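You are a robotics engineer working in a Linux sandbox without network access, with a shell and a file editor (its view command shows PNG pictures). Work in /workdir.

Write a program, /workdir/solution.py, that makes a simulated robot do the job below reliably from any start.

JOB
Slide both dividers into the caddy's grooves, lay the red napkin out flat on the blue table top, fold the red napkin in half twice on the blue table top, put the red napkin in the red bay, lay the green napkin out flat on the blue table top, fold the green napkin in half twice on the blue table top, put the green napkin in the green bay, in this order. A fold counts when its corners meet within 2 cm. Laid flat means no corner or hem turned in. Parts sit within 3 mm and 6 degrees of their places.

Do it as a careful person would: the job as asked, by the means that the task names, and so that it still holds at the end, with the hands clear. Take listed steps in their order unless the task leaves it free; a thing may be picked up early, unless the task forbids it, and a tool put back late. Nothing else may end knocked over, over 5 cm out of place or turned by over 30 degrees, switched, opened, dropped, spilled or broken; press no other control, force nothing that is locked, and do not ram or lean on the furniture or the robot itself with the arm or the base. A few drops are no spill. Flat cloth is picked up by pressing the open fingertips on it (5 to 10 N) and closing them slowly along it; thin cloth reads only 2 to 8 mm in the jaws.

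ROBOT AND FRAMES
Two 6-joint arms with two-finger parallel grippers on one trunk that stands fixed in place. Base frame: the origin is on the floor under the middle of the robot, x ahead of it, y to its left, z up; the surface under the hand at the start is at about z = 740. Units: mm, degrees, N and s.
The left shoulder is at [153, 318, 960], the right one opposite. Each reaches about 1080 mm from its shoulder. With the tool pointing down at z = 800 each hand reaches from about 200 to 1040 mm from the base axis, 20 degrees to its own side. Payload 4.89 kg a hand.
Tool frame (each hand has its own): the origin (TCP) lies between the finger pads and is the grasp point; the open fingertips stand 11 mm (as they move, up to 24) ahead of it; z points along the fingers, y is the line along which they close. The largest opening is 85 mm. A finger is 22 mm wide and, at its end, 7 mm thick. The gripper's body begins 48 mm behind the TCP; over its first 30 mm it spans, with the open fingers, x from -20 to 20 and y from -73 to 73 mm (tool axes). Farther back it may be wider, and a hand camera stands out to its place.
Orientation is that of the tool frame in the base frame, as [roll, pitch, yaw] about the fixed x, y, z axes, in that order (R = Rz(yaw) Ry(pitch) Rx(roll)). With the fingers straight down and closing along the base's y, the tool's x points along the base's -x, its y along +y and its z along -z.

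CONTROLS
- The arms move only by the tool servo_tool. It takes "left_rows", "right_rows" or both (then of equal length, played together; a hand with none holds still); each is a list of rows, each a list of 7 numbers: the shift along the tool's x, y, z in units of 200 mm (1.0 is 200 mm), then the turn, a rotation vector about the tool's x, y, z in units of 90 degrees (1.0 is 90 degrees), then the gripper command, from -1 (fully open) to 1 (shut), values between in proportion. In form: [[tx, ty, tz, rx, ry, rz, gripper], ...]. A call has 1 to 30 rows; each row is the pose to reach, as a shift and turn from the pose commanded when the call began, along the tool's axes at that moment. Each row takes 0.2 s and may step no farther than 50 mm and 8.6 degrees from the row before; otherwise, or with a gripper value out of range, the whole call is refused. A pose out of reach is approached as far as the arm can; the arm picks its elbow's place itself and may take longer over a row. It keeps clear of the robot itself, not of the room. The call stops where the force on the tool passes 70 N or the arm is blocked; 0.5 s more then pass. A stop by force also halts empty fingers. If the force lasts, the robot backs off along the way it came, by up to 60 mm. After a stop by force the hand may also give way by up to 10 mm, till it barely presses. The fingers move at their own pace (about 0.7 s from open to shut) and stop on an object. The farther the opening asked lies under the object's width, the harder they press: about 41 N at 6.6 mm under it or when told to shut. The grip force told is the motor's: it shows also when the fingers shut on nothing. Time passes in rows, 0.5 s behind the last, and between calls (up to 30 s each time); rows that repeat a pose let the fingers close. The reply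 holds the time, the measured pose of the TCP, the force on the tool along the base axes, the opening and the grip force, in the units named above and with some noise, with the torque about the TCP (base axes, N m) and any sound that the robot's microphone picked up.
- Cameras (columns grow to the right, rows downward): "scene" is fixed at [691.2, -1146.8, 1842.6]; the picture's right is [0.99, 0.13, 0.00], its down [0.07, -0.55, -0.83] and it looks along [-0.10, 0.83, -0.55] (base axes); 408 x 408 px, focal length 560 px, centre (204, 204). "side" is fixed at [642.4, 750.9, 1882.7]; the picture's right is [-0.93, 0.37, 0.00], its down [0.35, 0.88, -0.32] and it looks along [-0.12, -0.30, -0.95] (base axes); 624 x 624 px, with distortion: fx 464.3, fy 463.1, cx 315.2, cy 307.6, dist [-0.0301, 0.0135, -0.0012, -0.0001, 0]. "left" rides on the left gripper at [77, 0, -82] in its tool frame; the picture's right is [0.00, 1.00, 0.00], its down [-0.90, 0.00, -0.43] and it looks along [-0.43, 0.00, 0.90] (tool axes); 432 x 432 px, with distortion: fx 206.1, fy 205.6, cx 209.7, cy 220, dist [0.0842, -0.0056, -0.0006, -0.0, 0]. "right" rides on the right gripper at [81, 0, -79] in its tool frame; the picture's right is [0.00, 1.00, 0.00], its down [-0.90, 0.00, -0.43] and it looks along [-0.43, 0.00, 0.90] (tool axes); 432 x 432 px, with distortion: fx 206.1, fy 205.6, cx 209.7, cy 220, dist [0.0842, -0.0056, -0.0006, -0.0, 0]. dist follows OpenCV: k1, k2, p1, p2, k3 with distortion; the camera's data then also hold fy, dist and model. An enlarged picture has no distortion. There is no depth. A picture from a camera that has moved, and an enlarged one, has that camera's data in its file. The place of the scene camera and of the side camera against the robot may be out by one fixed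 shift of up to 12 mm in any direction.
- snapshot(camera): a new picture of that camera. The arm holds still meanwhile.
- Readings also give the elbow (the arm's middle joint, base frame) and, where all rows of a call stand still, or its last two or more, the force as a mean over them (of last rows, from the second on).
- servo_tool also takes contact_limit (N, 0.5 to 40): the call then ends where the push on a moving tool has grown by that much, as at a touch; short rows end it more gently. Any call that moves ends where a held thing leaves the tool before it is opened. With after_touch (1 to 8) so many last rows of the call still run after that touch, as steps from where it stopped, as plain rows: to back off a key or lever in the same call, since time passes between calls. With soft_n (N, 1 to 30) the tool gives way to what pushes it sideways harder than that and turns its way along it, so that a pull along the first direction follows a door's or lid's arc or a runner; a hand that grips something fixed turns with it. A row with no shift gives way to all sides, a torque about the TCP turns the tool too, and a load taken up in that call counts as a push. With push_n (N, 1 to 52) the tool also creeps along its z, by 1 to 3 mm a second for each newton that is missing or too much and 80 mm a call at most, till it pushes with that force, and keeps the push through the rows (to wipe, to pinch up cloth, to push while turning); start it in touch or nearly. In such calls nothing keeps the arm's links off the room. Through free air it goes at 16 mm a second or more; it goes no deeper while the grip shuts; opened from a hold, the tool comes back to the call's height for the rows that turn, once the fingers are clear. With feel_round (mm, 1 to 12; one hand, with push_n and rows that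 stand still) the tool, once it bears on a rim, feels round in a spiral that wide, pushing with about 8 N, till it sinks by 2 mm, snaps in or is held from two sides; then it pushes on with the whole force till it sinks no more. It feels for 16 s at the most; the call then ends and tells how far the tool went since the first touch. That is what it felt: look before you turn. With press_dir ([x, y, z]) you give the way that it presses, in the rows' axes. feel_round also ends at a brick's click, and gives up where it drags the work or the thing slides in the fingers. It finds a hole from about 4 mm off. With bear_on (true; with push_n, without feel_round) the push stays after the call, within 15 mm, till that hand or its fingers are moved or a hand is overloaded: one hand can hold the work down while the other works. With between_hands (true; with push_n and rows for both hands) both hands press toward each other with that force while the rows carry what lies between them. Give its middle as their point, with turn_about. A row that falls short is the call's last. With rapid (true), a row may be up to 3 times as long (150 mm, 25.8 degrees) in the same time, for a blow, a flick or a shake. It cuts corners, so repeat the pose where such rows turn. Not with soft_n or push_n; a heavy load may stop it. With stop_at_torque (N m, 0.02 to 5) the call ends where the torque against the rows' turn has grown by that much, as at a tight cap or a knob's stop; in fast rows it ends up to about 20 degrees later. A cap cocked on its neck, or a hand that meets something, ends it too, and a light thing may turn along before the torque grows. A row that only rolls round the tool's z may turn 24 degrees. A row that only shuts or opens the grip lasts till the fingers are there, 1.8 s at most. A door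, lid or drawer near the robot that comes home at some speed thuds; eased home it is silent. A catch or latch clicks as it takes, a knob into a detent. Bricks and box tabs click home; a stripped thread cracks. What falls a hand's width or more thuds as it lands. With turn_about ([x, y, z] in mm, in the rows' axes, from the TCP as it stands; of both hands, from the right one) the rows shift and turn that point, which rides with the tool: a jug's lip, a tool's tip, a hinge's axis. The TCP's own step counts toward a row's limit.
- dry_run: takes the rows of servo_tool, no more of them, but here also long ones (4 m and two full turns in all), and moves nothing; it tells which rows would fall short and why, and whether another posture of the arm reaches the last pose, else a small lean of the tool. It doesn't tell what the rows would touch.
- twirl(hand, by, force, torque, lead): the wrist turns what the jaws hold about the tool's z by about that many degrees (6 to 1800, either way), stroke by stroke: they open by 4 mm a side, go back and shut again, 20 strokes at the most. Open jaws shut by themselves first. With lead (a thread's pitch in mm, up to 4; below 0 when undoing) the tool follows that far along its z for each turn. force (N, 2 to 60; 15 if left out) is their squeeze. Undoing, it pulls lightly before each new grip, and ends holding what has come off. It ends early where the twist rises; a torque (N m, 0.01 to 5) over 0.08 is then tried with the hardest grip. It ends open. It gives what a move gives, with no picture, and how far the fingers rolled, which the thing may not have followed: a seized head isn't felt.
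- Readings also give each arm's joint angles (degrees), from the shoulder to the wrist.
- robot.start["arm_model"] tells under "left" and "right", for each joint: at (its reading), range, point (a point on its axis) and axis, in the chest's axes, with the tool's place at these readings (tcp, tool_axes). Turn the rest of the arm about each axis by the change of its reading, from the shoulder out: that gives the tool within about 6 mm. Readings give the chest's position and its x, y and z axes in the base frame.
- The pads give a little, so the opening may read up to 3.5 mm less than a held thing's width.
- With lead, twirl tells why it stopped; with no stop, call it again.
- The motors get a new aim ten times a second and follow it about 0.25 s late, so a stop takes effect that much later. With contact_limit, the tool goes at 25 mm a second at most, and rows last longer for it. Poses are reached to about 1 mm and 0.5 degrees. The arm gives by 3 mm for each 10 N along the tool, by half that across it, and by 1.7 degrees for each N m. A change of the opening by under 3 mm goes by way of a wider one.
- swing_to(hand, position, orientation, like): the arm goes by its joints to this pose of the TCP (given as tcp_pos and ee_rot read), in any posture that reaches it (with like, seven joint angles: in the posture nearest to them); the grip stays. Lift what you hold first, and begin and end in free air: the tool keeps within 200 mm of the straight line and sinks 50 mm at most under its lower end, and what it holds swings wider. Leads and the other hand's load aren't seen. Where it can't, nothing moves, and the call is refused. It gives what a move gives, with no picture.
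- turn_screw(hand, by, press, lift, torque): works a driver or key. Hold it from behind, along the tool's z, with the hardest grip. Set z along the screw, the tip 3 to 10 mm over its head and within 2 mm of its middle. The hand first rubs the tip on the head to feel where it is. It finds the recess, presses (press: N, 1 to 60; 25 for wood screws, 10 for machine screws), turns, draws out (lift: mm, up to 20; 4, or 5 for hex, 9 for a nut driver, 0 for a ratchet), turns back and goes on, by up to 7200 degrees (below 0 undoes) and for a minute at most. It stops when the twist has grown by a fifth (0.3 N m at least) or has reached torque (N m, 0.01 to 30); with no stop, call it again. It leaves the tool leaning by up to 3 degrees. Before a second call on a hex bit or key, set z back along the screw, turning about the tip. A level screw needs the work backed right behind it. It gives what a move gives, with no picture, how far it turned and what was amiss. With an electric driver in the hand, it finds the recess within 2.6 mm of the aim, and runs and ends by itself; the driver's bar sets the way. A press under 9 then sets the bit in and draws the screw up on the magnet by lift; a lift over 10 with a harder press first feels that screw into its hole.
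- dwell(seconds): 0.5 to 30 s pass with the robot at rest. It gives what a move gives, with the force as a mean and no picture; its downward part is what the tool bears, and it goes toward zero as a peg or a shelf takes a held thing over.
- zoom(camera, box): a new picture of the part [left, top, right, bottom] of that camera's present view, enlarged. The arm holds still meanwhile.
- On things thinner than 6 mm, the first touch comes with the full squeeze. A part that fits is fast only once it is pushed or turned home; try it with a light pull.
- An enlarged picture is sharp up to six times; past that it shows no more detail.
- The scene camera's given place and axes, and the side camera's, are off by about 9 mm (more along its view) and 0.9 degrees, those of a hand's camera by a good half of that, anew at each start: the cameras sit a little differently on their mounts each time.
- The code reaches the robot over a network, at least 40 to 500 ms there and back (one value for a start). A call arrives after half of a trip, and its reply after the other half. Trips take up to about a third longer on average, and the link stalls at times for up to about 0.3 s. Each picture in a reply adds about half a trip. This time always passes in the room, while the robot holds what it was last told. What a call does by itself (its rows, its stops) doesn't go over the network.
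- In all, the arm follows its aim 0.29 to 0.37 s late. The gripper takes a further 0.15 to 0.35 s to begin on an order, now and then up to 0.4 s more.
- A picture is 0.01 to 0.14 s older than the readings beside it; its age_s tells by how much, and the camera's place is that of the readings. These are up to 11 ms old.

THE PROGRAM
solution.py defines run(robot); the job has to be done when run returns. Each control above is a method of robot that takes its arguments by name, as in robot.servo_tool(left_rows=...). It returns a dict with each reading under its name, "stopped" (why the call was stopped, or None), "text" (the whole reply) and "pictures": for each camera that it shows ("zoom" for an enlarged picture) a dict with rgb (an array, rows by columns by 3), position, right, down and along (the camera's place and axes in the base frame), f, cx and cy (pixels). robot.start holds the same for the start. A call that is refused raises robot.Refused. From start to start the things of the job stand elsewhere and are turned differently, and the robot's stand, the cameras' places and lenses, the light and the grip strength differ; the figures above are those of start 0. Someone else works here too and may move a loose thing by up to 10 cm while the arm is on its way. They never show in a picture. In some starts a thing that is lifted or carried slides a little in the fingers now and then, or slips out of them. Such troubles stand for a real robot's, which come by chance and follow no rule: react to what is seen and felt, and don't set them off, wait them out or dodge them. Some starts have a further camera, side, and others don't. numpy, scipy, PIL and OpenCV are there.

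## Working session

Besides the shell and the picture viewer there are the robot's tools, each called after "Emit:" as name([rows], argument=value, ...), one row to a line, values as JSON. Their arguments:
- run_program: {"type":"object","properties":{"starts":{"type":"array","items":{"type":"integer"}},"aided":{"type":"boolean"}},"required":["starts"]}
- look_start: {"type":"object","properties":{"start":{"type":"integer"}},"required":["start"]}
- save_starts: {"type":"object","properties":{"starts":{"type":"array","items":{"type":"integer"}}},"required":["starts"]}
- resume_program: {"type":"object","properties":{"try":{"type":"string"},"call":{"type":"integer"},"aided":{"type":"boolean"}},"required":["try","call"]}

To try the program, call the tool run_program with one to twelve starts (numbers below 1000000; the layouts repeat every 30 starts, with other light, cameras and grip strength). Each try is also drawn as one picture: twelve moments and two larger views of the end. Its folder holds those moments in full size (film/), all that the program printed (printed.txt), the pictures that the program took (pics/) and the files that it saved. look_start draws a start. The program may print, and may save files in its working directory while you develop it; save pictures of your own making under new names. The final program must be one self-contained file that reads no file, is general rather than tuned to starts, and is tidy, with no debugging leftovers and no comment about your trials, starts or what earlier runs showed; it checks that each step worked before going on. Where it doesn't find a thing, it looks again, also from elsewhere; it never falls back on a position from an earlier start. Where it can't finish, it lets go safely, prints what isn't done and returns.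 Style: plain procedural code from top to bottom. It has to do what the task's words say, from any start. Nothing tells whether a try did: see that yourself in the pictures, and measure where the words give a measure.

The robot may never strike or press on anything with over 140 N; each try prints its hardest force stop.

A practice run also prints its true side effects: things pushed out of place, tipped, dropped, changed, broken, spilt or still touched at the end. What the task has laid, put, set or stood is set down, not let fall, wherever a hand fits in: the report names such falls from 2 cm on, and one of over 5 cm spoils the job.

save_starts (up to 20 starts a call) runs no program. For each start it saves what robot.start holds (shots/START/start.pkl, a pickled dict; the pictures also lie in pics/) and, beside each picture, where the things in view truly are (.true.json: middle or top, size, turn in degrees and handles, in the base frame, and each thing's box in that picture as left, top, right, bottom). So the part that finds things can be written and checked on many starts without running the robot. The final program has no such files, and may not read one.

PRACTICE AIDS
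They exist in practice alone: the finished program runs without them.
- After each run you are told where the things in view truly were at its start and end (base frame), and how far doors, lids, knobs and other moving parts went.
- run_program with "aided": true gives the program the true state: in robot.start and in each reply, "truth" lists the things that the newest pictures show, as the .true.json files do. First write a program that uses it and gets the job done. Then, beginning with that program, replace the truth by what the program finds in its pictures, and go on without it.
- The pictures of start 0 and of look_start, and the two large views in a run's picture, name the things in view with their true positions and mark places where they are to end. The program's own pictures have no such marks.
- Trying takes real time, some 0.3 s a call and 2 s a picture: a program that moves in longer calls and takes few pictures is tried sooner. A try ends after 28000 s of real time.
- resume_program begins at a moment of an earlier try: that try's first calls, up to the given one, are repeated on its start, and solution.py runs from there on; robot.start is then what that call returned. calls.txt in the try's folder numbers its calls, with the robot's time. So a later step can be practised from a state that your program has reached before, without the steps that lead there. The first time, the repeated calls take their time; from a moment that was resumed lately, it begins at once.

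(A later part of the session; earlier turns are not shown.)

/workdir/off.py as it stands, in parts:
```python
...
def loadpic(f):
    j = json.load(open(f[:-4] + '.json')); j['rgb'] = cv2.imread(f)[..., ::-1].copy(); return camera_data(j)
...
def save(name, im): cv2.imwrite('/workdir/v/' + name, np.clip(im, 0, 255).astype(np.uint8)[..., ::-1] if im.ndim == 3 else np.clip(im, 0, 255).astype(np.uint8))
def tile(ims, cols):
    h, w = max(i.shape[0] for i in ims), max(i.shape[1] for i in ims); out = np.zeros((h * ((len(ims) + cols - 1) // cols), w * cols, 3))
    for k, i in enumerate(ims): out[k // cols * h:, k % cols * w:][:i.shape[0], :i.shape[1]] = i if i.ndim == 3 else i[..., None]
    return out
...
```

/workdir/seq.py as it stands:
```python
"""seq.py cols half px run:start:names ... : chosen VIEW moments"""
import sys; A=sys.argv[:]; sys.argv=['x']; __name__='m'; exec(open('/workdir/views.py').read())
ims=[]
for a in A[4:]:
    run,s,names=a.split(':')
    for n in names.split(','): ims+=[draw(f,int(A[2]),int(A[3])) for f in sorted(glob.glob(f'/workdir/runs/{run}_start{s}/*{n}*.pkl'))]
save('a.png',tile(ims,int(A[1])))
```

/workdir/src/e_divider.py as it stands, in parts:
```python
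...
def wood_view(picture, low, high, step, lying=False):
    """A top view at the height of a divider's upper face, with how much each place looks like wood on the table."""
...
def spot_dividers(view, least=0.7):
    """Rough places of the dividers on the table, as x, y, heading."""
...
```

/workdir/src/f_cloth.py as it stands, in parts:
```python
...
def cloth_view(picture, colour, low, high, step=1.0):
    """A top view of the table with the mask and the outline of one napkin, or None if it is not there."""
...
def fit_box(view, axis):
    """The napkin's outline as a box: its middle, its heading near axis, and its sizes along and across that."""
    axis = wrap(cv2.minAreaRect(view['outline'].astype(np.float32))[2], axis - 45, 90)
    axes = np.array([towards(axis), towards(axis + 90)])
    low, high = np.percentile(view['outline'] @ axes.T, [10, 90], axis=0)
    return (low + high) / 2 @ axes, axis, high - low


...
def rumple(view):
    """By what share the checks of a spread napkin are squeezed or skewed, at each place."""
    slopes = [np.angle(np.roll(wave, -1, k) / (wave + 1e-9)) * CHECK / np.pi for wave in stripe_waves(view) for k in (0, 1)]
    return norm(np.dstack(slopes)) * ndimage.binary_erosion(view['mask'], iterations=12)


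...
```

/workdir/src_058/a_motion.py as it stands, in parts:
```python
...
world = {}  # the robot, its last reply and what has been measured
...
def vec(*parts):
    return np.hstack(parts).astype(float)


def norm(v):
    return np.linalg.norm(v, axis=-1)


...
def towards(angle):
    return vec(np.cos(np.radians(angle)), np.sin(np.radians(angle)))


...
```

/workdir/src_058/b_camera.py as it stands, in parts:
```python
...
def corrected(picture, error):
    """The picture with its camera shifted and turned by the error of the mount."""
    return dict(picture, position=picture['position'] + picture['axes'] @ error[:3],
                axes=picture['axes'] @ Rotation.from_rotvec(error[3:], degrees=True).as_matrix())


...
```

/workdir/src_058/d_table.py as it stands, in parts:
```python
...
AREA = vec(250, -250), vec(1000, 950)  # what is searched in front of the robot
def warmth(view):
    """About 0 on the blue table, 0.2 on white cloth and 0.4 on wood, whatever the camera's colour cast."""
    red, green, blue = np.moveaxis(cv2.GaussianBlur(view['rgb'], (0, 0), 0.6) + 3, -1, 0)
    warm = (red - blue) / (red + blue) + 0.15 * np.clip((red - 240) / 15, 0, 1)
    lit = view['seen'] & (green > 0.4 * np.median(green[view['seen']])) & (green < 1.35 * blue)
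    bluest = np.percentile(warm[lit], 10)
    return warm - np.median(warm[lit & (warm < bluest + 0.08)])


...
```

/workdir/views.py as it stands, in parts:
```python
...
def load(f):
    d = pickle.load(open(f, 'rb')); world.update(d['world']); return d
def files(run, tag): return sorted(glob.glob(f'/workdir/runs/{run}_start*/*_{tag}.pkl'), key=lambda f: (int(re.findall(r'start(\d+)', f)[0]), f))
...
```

View /workdir/v/b.png

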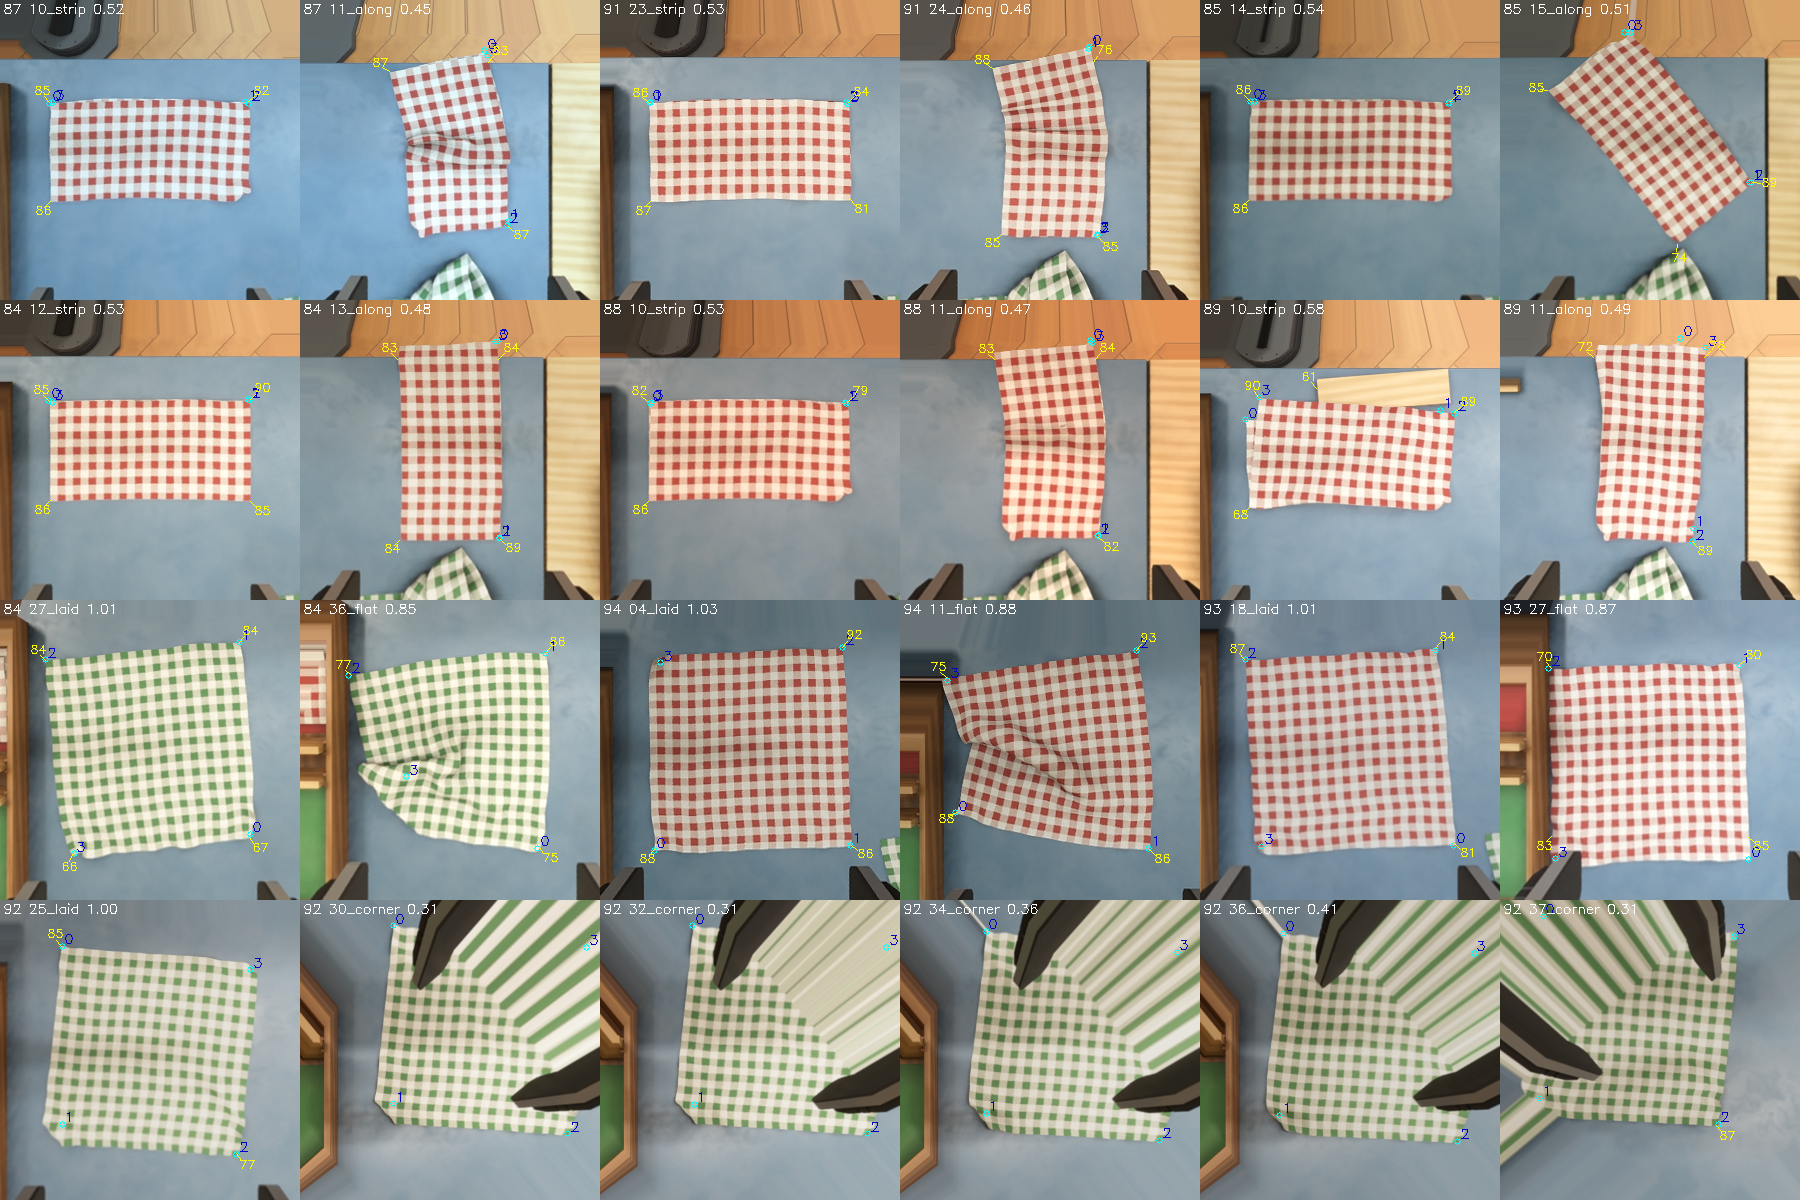

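```bash
cd /workdir; python3 seq.py 6 230 300 061:84:30_,31_,32_,33_ 061:94:06_,07_,08_,09_,10_ 061:93:21_,23_,25_; grep -n "" runs/061_start89/calls.txt | sed -n 112,150p | cut -c1-200; sed -n '/ 06_corner/,/ 11_flat/p' runs/061_start94/log.txt | cut -c1-200;  sed -n '/ 30_corner/,/ 33_corner/p' runs/061_start84/log.txt | cut -c1-200
```

```text
112:112 206.2 s servo_tool
113:113 206.4 s zoom
114:114 210.3 s servo_tool
115:115 210.5 s zoom
116:116 214.7 s servo_tool
117:117 214.9 s zoom
118:118 217.3 s servo_tool
119:119 217.5 s zoom
120:120 221.5 s servo_tool
121:121 221.7 s zoom
122:122 225.9 s servo_tool
123:123 226.1 s zoom
124:124 228.6 s servo_tool
125:125 228.8 s zoom
126:126 232.7 s servo_tool
127:127 232.8 s zoom
128:128 236.9 s servo_tool
129:129 237.1 s zoom
130:130 240.6 s servo_tool
131:131 240.8 s zoom
132:132 244.7 s servo_tool
133:133 244.8 s zoom
134:134 249.1 s servo_tool
135:135 249.2 s zoom
136:136 252.4 s servo_tool
137:137 252.7 s zoom
138:138 254.1 s servo_tool
139:139 254.3 s zoom
140:140 257.2 s servo_tool
141:141 259.0 s servo_tool
142:142 260.1 s servo_tool
143:143 261.1 s servo_tool
144:144 262.2 s servo_tool
145:145 264.6 s servo_tool
146:146 266.9 s servo_tool
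147:147 270.0 s servo_tool
148:148 273.0 s servo_tool
149:149 273.2 s zoom
150:150 277.1 s servo_tool
341 [1008] VIEW 06_corner 0.23 [([400.0, 378.0], -45, 0.84), ([580.0, 210.0], 137, 0.83)]
       ([[705, 215, 742], [698, 516, 742], [394, 504, 741], [418, 225, 765]], 0.98, 765.0)
341 [1008] corner {'tip': array([407.6, 205.7]), 'inward': 47.33322185419934, 'short': 21.76185069639981, 'skew': 0.03275899109867248}
343 [1012] VIEW 07_side 0.23 [([400.0, 378.0], -45, 0.84), ([580.0, 210.0], 137, 0.83)]
       ([[705, 215, 742], [698, 516, 742], [394, 504, 741], [418, 225, 765]], 0.98, 765.0)
343 [1012] note h1.2
356 [1062] note I
361 [1080] VIEW 08_corner 0.33 [([413.0, 155.0], 54, 0.83), ([580.0, 180.0], 130, 0.78), ([375.0, 378.0], -42, 0.7)]
       ([[617, 170, 741], [671, 466, 743], [368, 448, 741], [414, 158, 758]], 0.84, 781.0)
361 [1080] corner {'tip': array([406. , 157.4]), 'inward': 49.15718065119789, 'short': 6.473955897069854, 'skew': 0.11712821009874634}
366 [1087] VIEW 09_corner 0.16 [([617.0, 172.0], 119, 0.86), ([534.0, 189.0], 39, 0.8)]
       ([[617, 170, 741], [671, 466, 743], [368, 448, 741], [414, 158, 758]], 0.84, 781.0)
366 [1087] corner None
375 [1103] VIEW 10_corner 0.11 [([672.0, 466.0], -140, 0.87), ([661.0, 344.0], 109, 0.62)]
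       ([[617, 170, 741], [671, 466, 743], [368, 448, 741], [414, 158, 758]], 0.84, 781.0)
375 [1103] corner {'tip': array([671.4, 466.7]), 'inward': -138.20021965954564, 'short': 1.8718622630566437, 'skew': 0.014180497440933833}
381 [1113] VIEW 11_flat 0.88 [([368.0, 448.0], -35, 0.94), ([673.0, 468.0], -138, 0.89), ([617.0, 171.0], 120, 0.88), ([409.0, 157.0], 49, 0.77)]
782 [2913] VIEW 30_corner 0.26 [([701.0, 378.0], -132, 0.82), ([541.0, 189.0], 47, 0.75), ([714.0, 221.0], 160, 0.73)]
       ([[684, 493, 741], [390, 476, 741], [417, 179, 741], [714, 223, 745]], 0.97, 753.0)
782 [2913] corner {'tip': array([716.3, 212.5]), 'inward': 142.0003474171882, 'short': 8.22653511784525, 'skew': 0.11117240444055342}
784 [2916] VIEW 31_side 0.26 [([701.0, 378.0], -132, 0.82), ([541.0, 189.0], 47, 0.75), ([714.0, 221.0], 160, 0.73)]
       ([[684, 493, 741], [390, 476, 741], [417, 179, 741], [714, 223, 745]], 0.97, 753.0)
784 [2916] note h3.8
797 [2945] note I
803 [2957] VIEW 32_corner 0.27 [([729.0, 378.0], -138, 0.82), ([541.0, 167.0], 52, 0.62)]
       ([[731, 438, 741], [434, 456, 741], [469, 154, 741], [623, 243, 748]], 0.81, 771.0)
803 [2957] corner None
813 [2972] VIEW 33_corner 0.22 [([516.0, 461.0], -44, 0.86), ([730.0, 441.0], -143, 0.76), ([723.0, 330.0], 130, 0.75)]
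```

```bash
cd /workdir; python3 seq.py 7 230 260 061:90:21_,22_,23_,24_,25_,26_,27_ 061:91:34_,35_,36_,37_,38_,39_,40_ 061:92:05_,06_,07_,08_,09_,10_,11_ 061:93:01_,02_,03_,04_,05_,06_,07_ 061:94:14_,15_,16_,17_,18_,19_,20_ 061:89:16_,17_,18_,19_,20_,21_,22_ 061:86:26_,27_,31_,32_,35_,36_,37_
```

```text
(no output)
```

View /workdir/v/a.png

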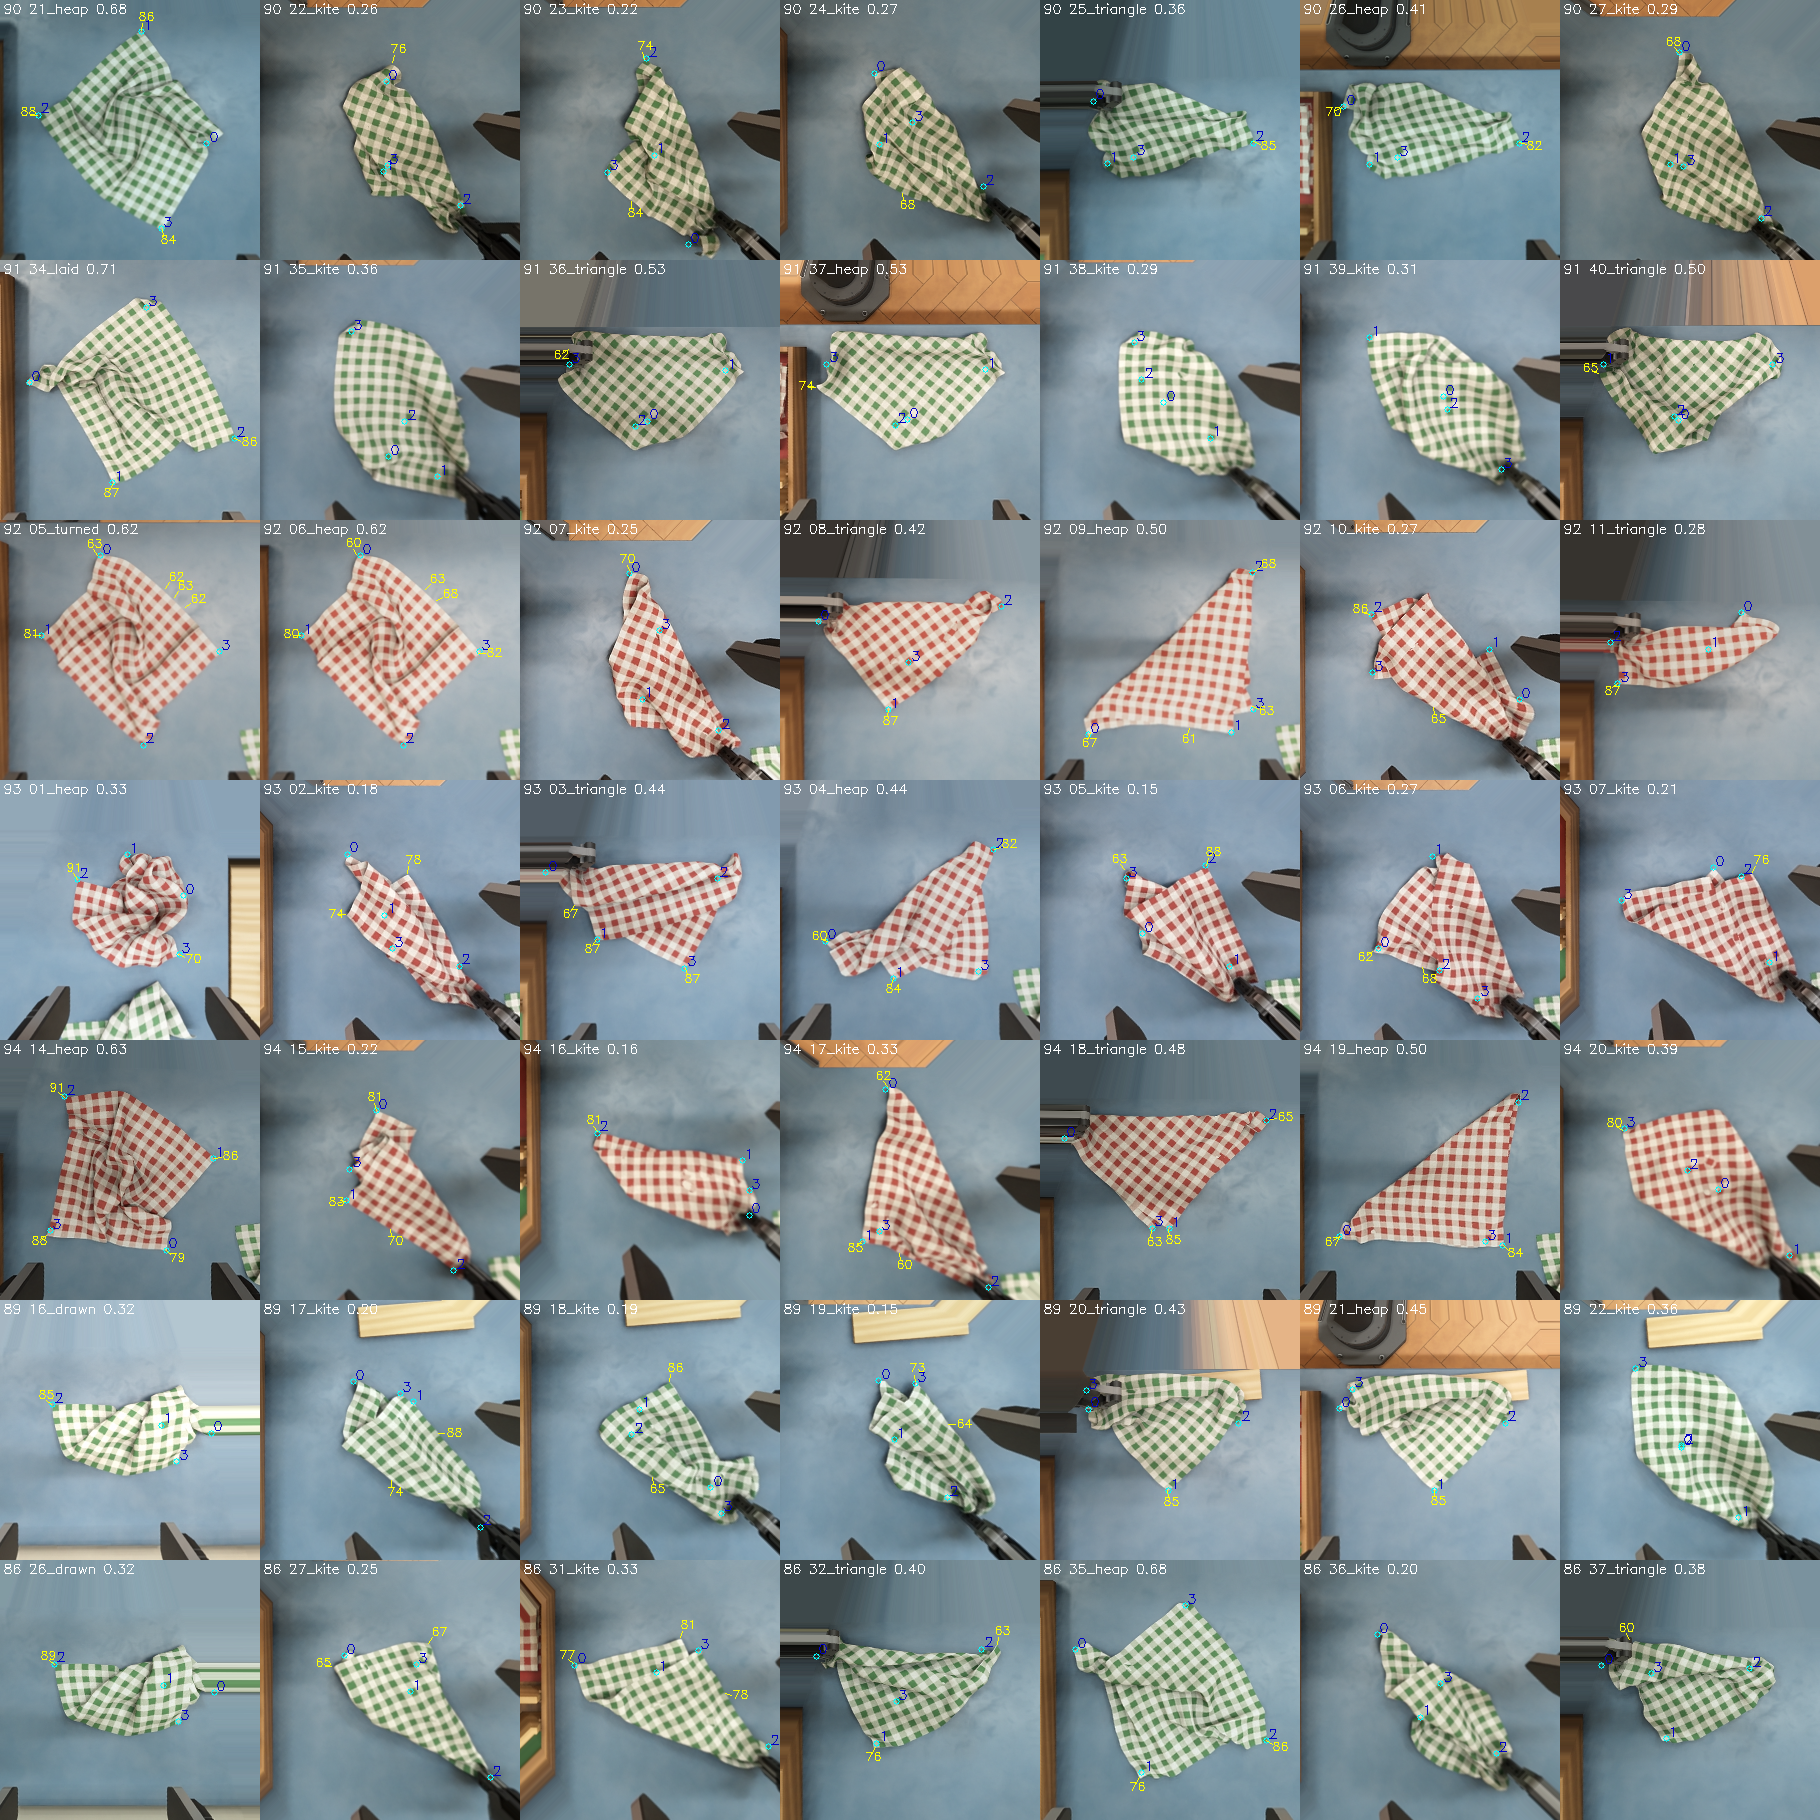

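```bash
cd /workdir; grep -n -A32 "^def lay_out" src_058/h_napkin.py; grep -n -A22 "^def lay_again" src_058/h_napkin.py; python3 seq.py 6 230 300 058:60:04_,07_ 058:61:04_,15_ 058:63:05_,08_ 058:64:05_,08_ 058:67:04_,13_ 058:70:05_,10_; nproc
```

```text
103:def lay_out(gap, far):
104-    """Lift the napkin by two corners and draw it out, so that these end at its far side or at its near side."""
105-    z, edge = world['z'], world['table'][0][0]
106-    turn, start = (45, 400) if far else (135, 700)
107-    between = aim['left'][:2] - aim['right'][:2]
108-    halfway = aim['right'][:2] + np.clip(norm(between), 180, gap - 6) * towards((heading(between) + 90) / 2)
109-    if not carry({'left': [to(halfway, z + 125), to((start, LANE + gap / 2), z + 320, -turn)],
110-                  'right': [to(z=z + 125), to((start, LANE - gap / 2), z + 320, turn)]}, 35):
111-        return False
112-    if far:
113-        way = ((-45, 320, -25), (-40, 130, -25), (50, 90, -20), (265, 60, 0), (320, 33, 0), (320, 6, 0))
114-    else:
115-        way = ((415, 320, 0), (410, 275, 0), (300, 225, 0), (150, 60, 0), (100, 33, 0), (100, 6, 0))
116-    if not carry({hand: [to((edge + ahead, LANE + side * gap / 2), z + height, lean=(lean, 0)) for ahead, height, lean in way]
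117-                  for hand, side in (('left', 1), ('right', -1))}, 30):
118-        return False
119-    smooth_out({'left': towards(turn), 'right': towards(-turn)}, V['smooth'], 10 if far else -10)
120-    park('right')
121-    return True
122-
123-
124-def spread_out(colour, view):
125-    """Starting from one free corner, get hold of the opposite one, then of one beside that, and lay the napkin out."""
126-    corner = first_corner(view)
127-    if corner['hems'].max() > 0 and V['draw']:
128-        corner = draw_out(colour, corner)
129-    tail = corner and find_tail(colour, corner)
130-    apex = tail and find_apex(colour, tail)
131-    return bool(apex) and pinch({'left': corner_spot('left', apex, 67)}, 42) and lay_out(196, far=True)
132-
133-
134-def lay_again(left, right, far):
135-    """Take the spread napkin by two corners and lay it out anew."""
134:def lay_again(left, right, far):
135-    """Take the spread napkin by two corners and lay it out anew."""
136-    spots = {'left': corner_spot('left', left, 67), 'right': corner_spot('right', right, 67)}
137-    if not far:
138-        spots = {hand: spot(point, wrist_yaw(hand, point, yaw + 180), slide) for hand, (point, yaw, slide) in spots.items()}
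139-    move({hand: [to(point + (0, 30 if hand == 'left' else -30), world['z'] + 200, yaw)] for hand, (point, yaw, _) in spots.items()})
140-    return pinch(spots, 42) and lay_out(202, far)
141-
142-
143-def uncurl(corner, lowest):
144-    """Take a corner that stands up and bend its crease the other way. Returns whether there was such a corner."""
145-    z, inward = world['z'], towards(corner['inward'])
146-    hinge = corner['tip'] + max(corner['short'], 12) * inward
147-    yaw = wrist_yaw('left', hinge, corner['inward'] - 90)
148-    go('left', to(hinge + 8 * inward, z + 70, yaw, (0, 0), 44), to(z=z + 35))
149-    settle('left', within=0.7)
150-    go('left', to(z=z + 3 - tip_rise(44)), step=8)
151-    go('left', to(hinge + inward, z + 3, opening=0), to(), to(), to(), step=2)
152-    caught = holds_cloth('left')
153-    trace('uncurl', '%s^%s' % (reading('left', 'gripper_width'), lowest))
154-    if caught:
155-        arc = [to(hinge + ahead * inward, z + height) for ahead, height in ((20, 32), (45, 42), (75, 25))]
156-        go('left', *arc, to(hinge + 85 * inward, z + lowest), to(), *arc[::-1], to(opening=24), to(), to(hinge - 15 * inward), step=10)
2
```

View /workdir/v/a.png

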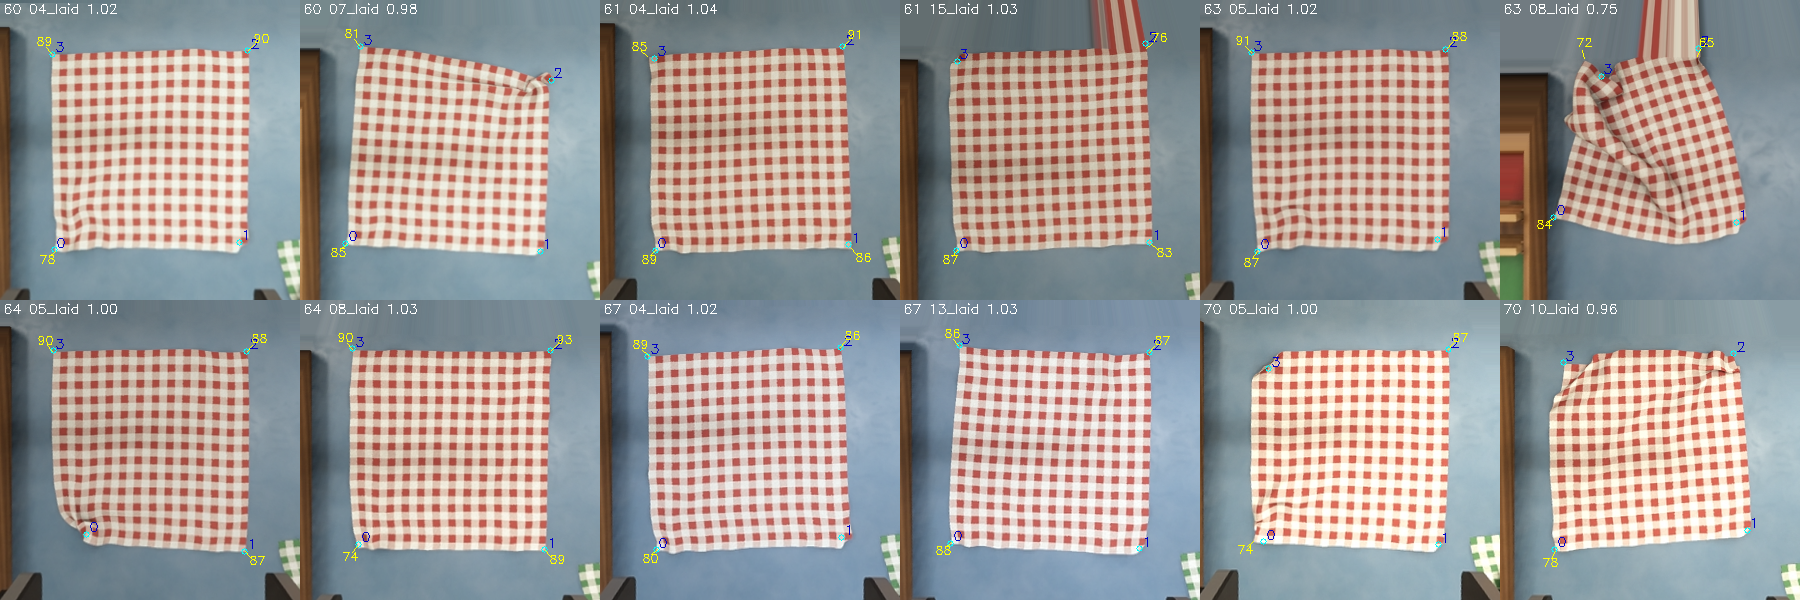

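```bash
cd /workdir; cat off.py; sed -n 150,175p runs/061_start89/calls.txt | tr '\n' ';'; cat > /tmp/r.py <<'E'
import sys; sys.argv=['x']; __name__='m'; exec(open('/workdir/views.py').read())
for tag,ax in (('along',0),('strip',90),('packet',0),('edge',45)):
  for f in files('061',tag)+files('058',tag):
    d=load(f); v=cloth_view(d['picture'],d['colour'],*d['box']); v['box']=fit_box(v,ax); c=np.array(d['truth'][0],float)
    dd=np.sort(norm(c[:,None]-c)[np.triu_indices(4,1)]); d2=np.sort(norm(c[:,None,:2]-c[:,:2])[np.triu_indices(4,1)])
    ext=np.ptp(v['outline']@np.array([towards(v['box'][1]),towards(v['box'][1]+90)]).T,axis=0)
    print(f[14:-4], v['box'][0].round(), round(v['box'][1],1), v['box'][2].round(), ext.round(), 'fill %.2f'%(v['area']*9e4/np.prod(v['box'][2])), 'rumple', (rumple(v)>.15).sum(), dd[[1,5]].round(), d2[[1,5]].round())
E
python3 /tmp/r.py
```

```text
import glob, json, sys, cv2, numpy as np
for f in sorted(glob.glob('/workdir/src/[a-z]_*.py')): exec(open(f).read())
def loadpic(f):
    j = json.load(open(f[:-4] + '.json')); j['rgb'] = cv2.imread(f)[..., ::-1].copy(); return camera_data(j)
def zooms(run): return sorted(glob.glob(f'/workdir/runs/{run}/pics/*zoom.png'), key=lambda f: int(f.split('/')[-1].split('_')[0]))
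def save(name, im): cv2.imwrite('/workdir/v/' + name, np.clip(im, 0, 255).astype(np.uint8)[..., ::-1] if im.ndim == 3 else np.clip(im, 0, 255).astype(np.uint8))
def tile(ims, cols):
    h, w = max(i.shape[0] for i in ims), max(i.shape[1] for i in ims); out = np.zeros((h * ((len(ims) + cols - 1) // cols), w * cols, 3))
    for k, i in enumerate(ims): out[k // cols * h:, k % cols * w:][:i.shape[0], :i.shape[1]] = i if i.ndim == 3 else i[..., None]
    return out
np.set_printoptions(precision=2, suppress=True, linewidth=170)
150 277.1 s servo_tool;151 277.3 s zoom;152 281.3 s servo_tool;153 281.5 s zoom;154 282.9 s servo_tool;155 283.1 s zoom;156 287.6 s servo_tool;157 287.8 s zoom;158 292.6 s servo_tool;159 292.8 s zoom;160 297.1 s servo_tool;161 297.3 s zoom;162 300.9 s servo_tool;163 301.1 s zoom;164 304.9 s servo_tool;165 305.1 s zoom;166 309.0 s servo_tool;167 309.1 s zoom;168 313.5 s servo_tool;169 313.6 s zoom;170 316.1 s servo_tool;171 316.3 s zoom;172 320.2 s servo_tool;173 320.4 s zoom;174 324.6 s servo_tool;175 324.9 s zoom;061_start84/13_along [464. 719.] 0.8 [277. 155.] [280. 158.] fill 1.00 rumple 0 [ 19. 302.] [  2. 302.]
061_start85/15_along [441. 689.] 39.6 [304. 158.] [310. 160.] fill 0.95 rumple 1038 [ 16. 302.] [  9. 302.]
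061_start85/34_along [462. 717.] 1.1 [280. 155.] [283. 158.] fill 1.00 rumple 0 [ 10. 299.] [  8. 299.]
061_start86/21_along [461. 719.] 0.2 [278. 154.] [279. 157.] fill 1.00 rumple 0 [  7. 296.] [  2. 295.]
061_start87/11_along [451. 715.] 7.5 [257. 160.] [265. 168.] fill 0.97 rumple 12014 [ 14. 269.] [  8. 269.]
061_start87/26_along [458. 713.] 6.1 [267. 162.] [282. 172.] fill 0.95 rumple 29272 [ 11. 307.] [ 11. 307.]
061_start88/11_along [458. 716.] 2.4 [273. 160.] [279. 166.] fill 0.98 rumple 15256 [  5. 299.] [  4. 299.]
061_start88/33_along [462. 717.] 0.0 [274. 156.] [279. 160.] fill 0.99 rumple 1559 [ 19. 305.] [ 19. 305.]
061_start89/11_along [462. 716.] 0.0 [279. 163.] [284. 169.] fill 0.97 rumple 5712 [ 45. 313.] [ 40. 313.]
061_start89/37_along [454. 711.] 0.0 [265. 156.] [270. 164.] fill 0.98 rumple 4781 [ 12. 293.] [  4. 293.]
061_start90/11_along [462. 718.] 0.5 [279. 155.] [285. 157.] fill 1.00 rumple 526 [ 10. 305.] [  8. 305.]
061_start91/24_along [458. 716.] 3.0 [266. 161.] [274. 171.] fill 0.97 rumple 20030 [ 13. 289.] [  4. 289.]
061_start94/42_along [460. 719.] 0.2 [276. 154.] [277. 156.] fill 0.99 rumple 0 [ 13. 305.] [ 12. 305.]
061_start95/11_along [462. 716.] 0.6 [279. 155.] [286. 158.] fill 1.00 rumple 735 [ 10. 297.] [  4. 297.]
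058_start64/15_along [462. 715.] 3.4 [274. 161.] [285. 167.] fill 0.97 rumple 22049 [ 14. 301.] [ 10. 301.]
058_start66/11_along [461. 717.] 1.6 [277. 158.] [281. 161.] fill 0.99 rumple 1991 [ 12. 300.] [ 12. 300.]
058_start68/15_along [463. 717.] 1.0 [281. 156.] [287. 161.] fill 1.00 rumple 266 [ 16. 302.] [  3. 302.]
058_start69/20_along [465. 718.] 0.2 [279. 155.] [282. 158.] fill 1.00 rumple 0 [  7. 300.] [  6. 300.]
061_start84/12_strip [464. 365.] 90.0 [308. 155.] [310. 157.] fill 1.00 rumple 0 [ 12. 307.] [  6. 307.]
061_start85/14_strip [461. 366.] 89.8 [310. 156.] [313. 158.] fill 1.00 rumple 41 [  9. 305.] [  6. 305.]
061_start85/33_strip [462. 365.] 89.8 [308. 155.] [311. 158.] fill 1.00 rumple 27 [  9. 306.] [  9. 306.]
061_start86/20_strip [462. 366.] 90.0 [308. 155.] [310. 157.] fill 1.00 rumple 0 [  7. 305.] [  7. 305.]
061_start87/10_strip [460. 366.] 90.0 [305. 156.] [309. 159.] fill 0.99 rumple 213 [  9. 305.] [  5. 305.]
061_start87/25_strip [461. 365.] 89.5 [303. 155.] [310. 157.] fill 1.00 rumple 89 [  6. 308.] [  6. 308.]
061_start88/10_strip [462. 365.] 89.6 [309. 155.] [314. 158.] fill 0.99 rumple 125 [  3. 301.] [  3. 301.]
061_start88/32_strip [463. 365.] 90.2 [305. 154.] [311. 157.] fill 1.00 rumple 1231 [ 17. 305.] [ 17. 305.]
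061_start89/10_strip [448. 367.] 89.5 [309. 174.] [318. 185.] fill 0.97 rumple 8924 [ 40. 321.] [ 40. 321.]
061_start89/36_strip [451. 365.] 90.2 [302. 171.] [306. 175.] fill 0.96 rumple 966 [  6. 300.] [  3. 300.]
061_start90/10_strip [461. 366.] 90.0 [309. 155.] [312. 158.] fill 1.00 rumple 148 [  6. 305.] [  6. 305.]
061_start91/23_strip [463. 363.] 90.6 [308. 156.] [310. 158.] fill 0.99 rumple 0 [  6. 304.] [  3. 304.]
061_start94/41_strip [461. 364.] 90.5 [306. 155.] [312. 157.] fill 0.99 rumple 146 [ 10. 307.] [ 10. 307.]
061_start95/10_strip [460. 367.] 89.8 [308. 156.] [312. 159.] fill 0.99 rumple 251 [  9. 300.] [  3. 300.]
058_start64/14_strip [464. 365.] 89.8 [309. 156.] [312. 158.] fill 1.00 rumple 0 [ 10. 305.] [  5. 305.]
058_start66/10_strip [463. 368.] 90.0 [307. 156.] [314. 158.] fill 1.00 rumple 747 [ 12. 304.] [ 12. 304.]
058_start68/14_strip [460. 365.] 89.6 [309. 156.] [314. 159.] fill 1.00 rumple 136 [  8. 304.] [  3. 304.]
058_start69/19_strip [464. 366.] 90.0 [307. 155.] [310. 157.] fill 1.00 rumple 0 [  8. 303.] [  6. 303.]
061_start84/14_packet [525. 719.] 0.0 [154. 156.] [156. 161.] fill 1.01 rumple 116 [2. 3.] [1. 3.]
061_start85/35_packet [525. 719.] 0.0 [156. 155.] [157. 161.] fill 1.01 rumple 760 [ 9. 16.] [ 3. 11.]
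061_start86/22_packet [523. 719.] 0.0 [156. 156.] [158. 161.] fill 1.00 rumple 156 [ 4. 12.] [2. 6.]
061_start87/27_packet [514. 719.] -1.9 [155. 156.] [157. 163.] fill 1.00 rumple 186 [ 7. 13.] [ 7. 13.]
061_start88/12_packet [517. 718.] -1.6 [155. 156.] [160. 164.] fill 1.01 rumple 518 [2. 6.] [2. 6.]
061_start88/34_packet [526. 717.] -1.6 [156. 156.] [158. 161.] fill 1.00 rumple 556 [ 9. 15.] [ 1. 10.]
061_start89/12_packet [532. 711.] -4.4 [162. 157.] [174. 163.] fill 0.97 rumple 15980 [20. 54.] [20. 53.]
061_start89/38_packet [511. 711.] -2.8 [153. 154.] [154. 159.] fill 1.01 rumple 1369 [ 7. 10.] [6. 9.]
061_start90/12_packet [526. 719.] 1.2 [158. 159.] [163. 164.] fill 1.00 rumple 824 [2. 6.] [2. 6.]
061_start91/25_packet [516. 718.] -1.3 [155. 156.] [158. 159.] fill 1.00 rumple 1378 [6. 8.] [4. 8.]
061_start94/43_packet [522. 718.] -0.1 [154. 153.] [157. 161.] fill 1.01 rumple 2027 [3. 7.] [2. 5.]
061_start95/12_packet [524. 714.] -1.9 [157. 159.] [164. 162.] fill 1.00 rumple 742 [ 5. 10.] [4. 9.]
058_start64/16_packet [520. 718.] -0.9 [156. 157.] [158. 163.] fill 1.01 rumple 1040 [ 9. 23.] [ 8. 19.]
058_start66/12_packet [521. 719.] -0.0 [154. 156.] [158. 161.] fill 1.00 rumple 6288 [ 7. 13.] [ 6. 12.]
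058_start68/16_packet [524. 716.] -1.5 [156. 158.] [164. 162.] fill 1.00 rumple 509 [2. 6.] [2. 4.]
061_start84/15_edge [390. 734.] 45.0 [157. 156.] [161. 158.] fill 0.92 rumple 1726 [ 4. 17.] [1. 8.]
061_start85/36_edge [384. 735.] 44.9 [155. 156.] [163. 158.] fill 0.92 rumple 3297 [16. 33.] [ 8. 19.]
061_start86/23_edge [387. 733.] 44.3 [156. 158.] [161. 159.] fill 0.92 rumple 1949 [ 6. 21.] [3. 9.]
061_start87/28_edge [387. 736.] 43.8 [155. 159.] [160. 161.] fill 0.92 rumple 3419 [15. 27.] [ 5. 16.]
061_start88/13_edge [387. 736.] 42.1 [157. 159.] [159. 163.] fill 0.91 rumple 2893 [ 2. 13.] [2. 8.]
061_start88/35_edge [389. 733.] 44.6 [155. 157.] [159. 160.] fill 0.92 rumple 777 [ 6. 20.] [2. 9.]
061_start89/13_edge [386. 735.] 44.2 [157. 155.] [162. 169.] fill 0.91 rumple 15811 [20. 54.] [18. 53.]
061_start89/39_edge [387. 730.] 43.9 [155. 155.] [159. 156.] fill 0.92 rumple 631 [ 5. 17.] [4. 6.]
061_start90/13_edge [387. 729.] 44.1 [159. 157.] [163. 159.] fill 0.92 rumple 2805 [ 5. 10.] [4. 5.]
061_start91/26_edge [388. 736.] 44.4 [157. 155.] [160. 157.] fill 0.91 rumple 1474 [ 8. 12.] [1. 7.]
061_start95/13_edge [386. 739.] 46.4 [161. 158.] [168. 160.] fill 0.91 rumple 3059 [ 7. 17.] [4. 6.]
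058_start66/13_edge [386. 732.] 41.9 [156. 156.] [159. 157.] fill 0.91 rumple 7382 [14. 29.] [ 3. 12.]
058_start68/17_edge [387. 739.] 45.0 [158. 158.] [163. 161.] fill 0.92 rumple 1372 [ 4. 22.] [1. 8.]
```

```bash
cd /workdir; cat > /tmp/d.py <<'E'
import sys; sys.argv=['x']; __name__='m'; exec(open('/workdir/views.py').read())
load('/workdir/runs/061_start89/01_heap.pkl'); print(world['table'], world['error','left'])
ims=[]
for n in (151,153,155,161,163,129,127):
    p=corrected(loadpic(f'/workdir/runs/061_start89/pics/{n}_zoom.png'), world['error','left']); p['fingers']=400; ims.append(p['rgb'])
    print(n,'survey', spot_dividers(wood_view(p,*AREA,3.0)))
    c=vec(357,417) if n>140 else vec(431,361)
    for lying in (True,False):
        v=wood_view(p,c-150,c+150,2.0,lying); print('   ',lying, spot_dividers(v,0.8 if lying else .7), spot_dividers(v,0.5))
    ims.append(cv2.resize(wood_view(p,c-150,c+150,2.0,True)['wood']*255,(432,432)))
save('a.png',tile(ims,4))
E
python3 /tmp/d.py
```

```text
[[319.   -84.49]
 [895.   857.  ]] [ 1.15  0.39 -7.9  -0.31 -0.11 -0.52]
151 survey []
    True [] []
    False [] []
153 survey []
numpy/_core/fromnumeric.py:3860: RuntimeWarning: Mean of empty slice.
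  return _methods._mean(a, axis=axis, dtype=dtype,
numpy/_core/_methods.py:144: RuntimeWarning: invalid value encountered in divide
  ret = ret.dtype.type(ret / rcount)
Traceback (most recent call last):
  File "/tmp/d.py", line 9, in <module>
    v=wood_view(p,c-150,c+150,2.0,lying); print('   ',lying, spot_dividers(v,0.8 if lying else .7), spot_dividers(v,0.5))
  File "<string>", line 12, in wood_view
  File "<string>", line 11, in warmth
IndexError: index -1 is out of bounds for axis 0 with size 0
```

```bash
cd /workdir; python3 - <<'E'
p='src/d_table.py'; s=open(p).read()
s=s.replace('''    lit = view['seen'] & (green > 0.4 * np.median(green[view['seen']])) & (green < 1.35 * blue)
''','''    lit = view['seen'] & (green > 0.4 * np.median(green[view['seen'] | ~view['seen'].any()])) & (green < 1.35 * blue)
    if not lit.any():
        return warm
''')
open(p,'w').write(s)
E
python3 /tmp/d.py; ls runs/061_start89/pics | grep -E "^1[2-6].*png" | tr '\n' ' '
```

```text
[[319.   -84.49]
 [895.   857.  ]] [ 1.15  0.39 -7.9  -0.31 -0.11 -0.52]
151 survey []
    True [] []
    False [] []
153 survey []
    True [] []
    False [] []
121_zoom.png 123_zoom.png 126_zoom.png 140_zoom.png 142_zoom.png 144_zoom.png 147_zoom.png 149_zoom.png 151_zoom.png 153_zoom.png 156_zoom.png 158_zoom.png 160_zoom.png 163_zoom.png 165_zoom.png 167_zoom.png 169_zoom.png Traceback (most recent call last):
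  File "/tmp/d.py", line 5, in <module>
    p=corrected(loadpic(f'/workdir/runs/061_start89/pics/{n}_zoom.png'), world['error','left']); p['fingers']=400; ims.append(p['rgb'])
                ~~~~~~~^^^^^^^^^^^^^^^^^^^^^^^^^^^^^^^^^^^^^^^^^^^^^^^^
  File "<string>", line 4, in loadpic
FileNotFoundError: [Errno 2] No such file or directory: '/workdir/runs/061_start89/pics/155_zoom.json'
```

```bash
cd /workdir; sed -i 's/for n in (151,153,155,161,163,129,127)/for n in (121,123,126,140,142,144,147,149)/; s/if n>140/if n>130/' /tmp/d.py; python3 /tmp/d.py
```

```text
[[319.   -84.49]
 [895.   857.  ]] [ 1.15  0.39 -7.9  -0.31 -0.11 -0.52]
121 survey []
    True [] []
    False [] []
123 survey []
    True [] []
    False [] []
126 survey []
    True [] []
    False [] []
140 survey []
    True [] []
    False [] []
142 survey []
    True [] [array([431., 365., -90.])]
    False [] [array([443., 365., -86.]), array([415., 355., -90.])]
144 survey []
    True [] []
    False [] []
147 survey []
    True [] []
    False [] []
149 survey []
    True [] [array([431., 365., -90.])]
    False [] [array([425., 365., -86.])]
```

```bash
cd /workdir; ls runs/061_start89/pics | grep -E "png" | sed -n 28,60p | tr '\n' ' '; cat runs/061_start89/pics/142_zoom.json | head -c 600; echo; head -c 600 runs/061_start89/calls.txt
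```

```text
102_zoom.png 104_zoom.png 106_zoom.png 121_zoom.png 123_zoom.png 126_zoom.png 140_zoom.png 142_zoom.png 144_zoom.png 147_zoom.png 149_zoom.png 151_zoom.png 153_zoom.png 156_zoom.png 158_zoom.png 160_zoom.png 163_zoom.png 165_zoom.png 167_zoom.png 169_zoom.png 181_zoom.png 183_zoom.png 185_zoom.png 187_zoom.png 190_zoom.png 192_zoom.png 194_zoom.png 196_zoom.png 199_zoom.png 201_zoom.png 203_zoom.png 205_zoom.png 207_zoom.png {"position": [442.7, 351.0, 1327.1], "right": [0.0006, 1.0, -0.0075], "down": [0.9026, 0.0027, 0.4306], "along": [0.4306, -0.0071, -0.9026], "f": 221.1, "cx": 210.3, "cy": 219.2, "age_s": 0.015}
1 1.0 s servo_tool
2 4.6 s servo_tool
3 7.3 s servo_tool
4 7.5 s zoom
5 10.5 s servo_tool
6 10.7 s zoom
7 14.2 s servo_tool
8 14.3 s zoom
9 17.8 s servo_tool
10 18.0 s zoom
11 21.5 s servo_tool
12 21.6 s zoom
13 23.9 s servo_tool
14 24.1 s zoom
15 25.4 s servo_tool
16 29.3 s servo_tool
17 32.4 s servo_tool
18 32.6 s zoom
19 37.0 s servo_tool
20 37.2 s zoom
21 40.6 s servo_tool
22 40.8 s zoom
23 44.3 s servo_tool
24 44.5 s zoom
25 46.7 s servo_tool
26 46.9 s zoom
27 48.3 s servo_tool
28 51.7 s servo_tool
29 56.5 s servo_tool
30 56.7 s zoom
31 59.5 s servo_tool
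32 59.7 s zoom
33 61.5 s servo_too
```

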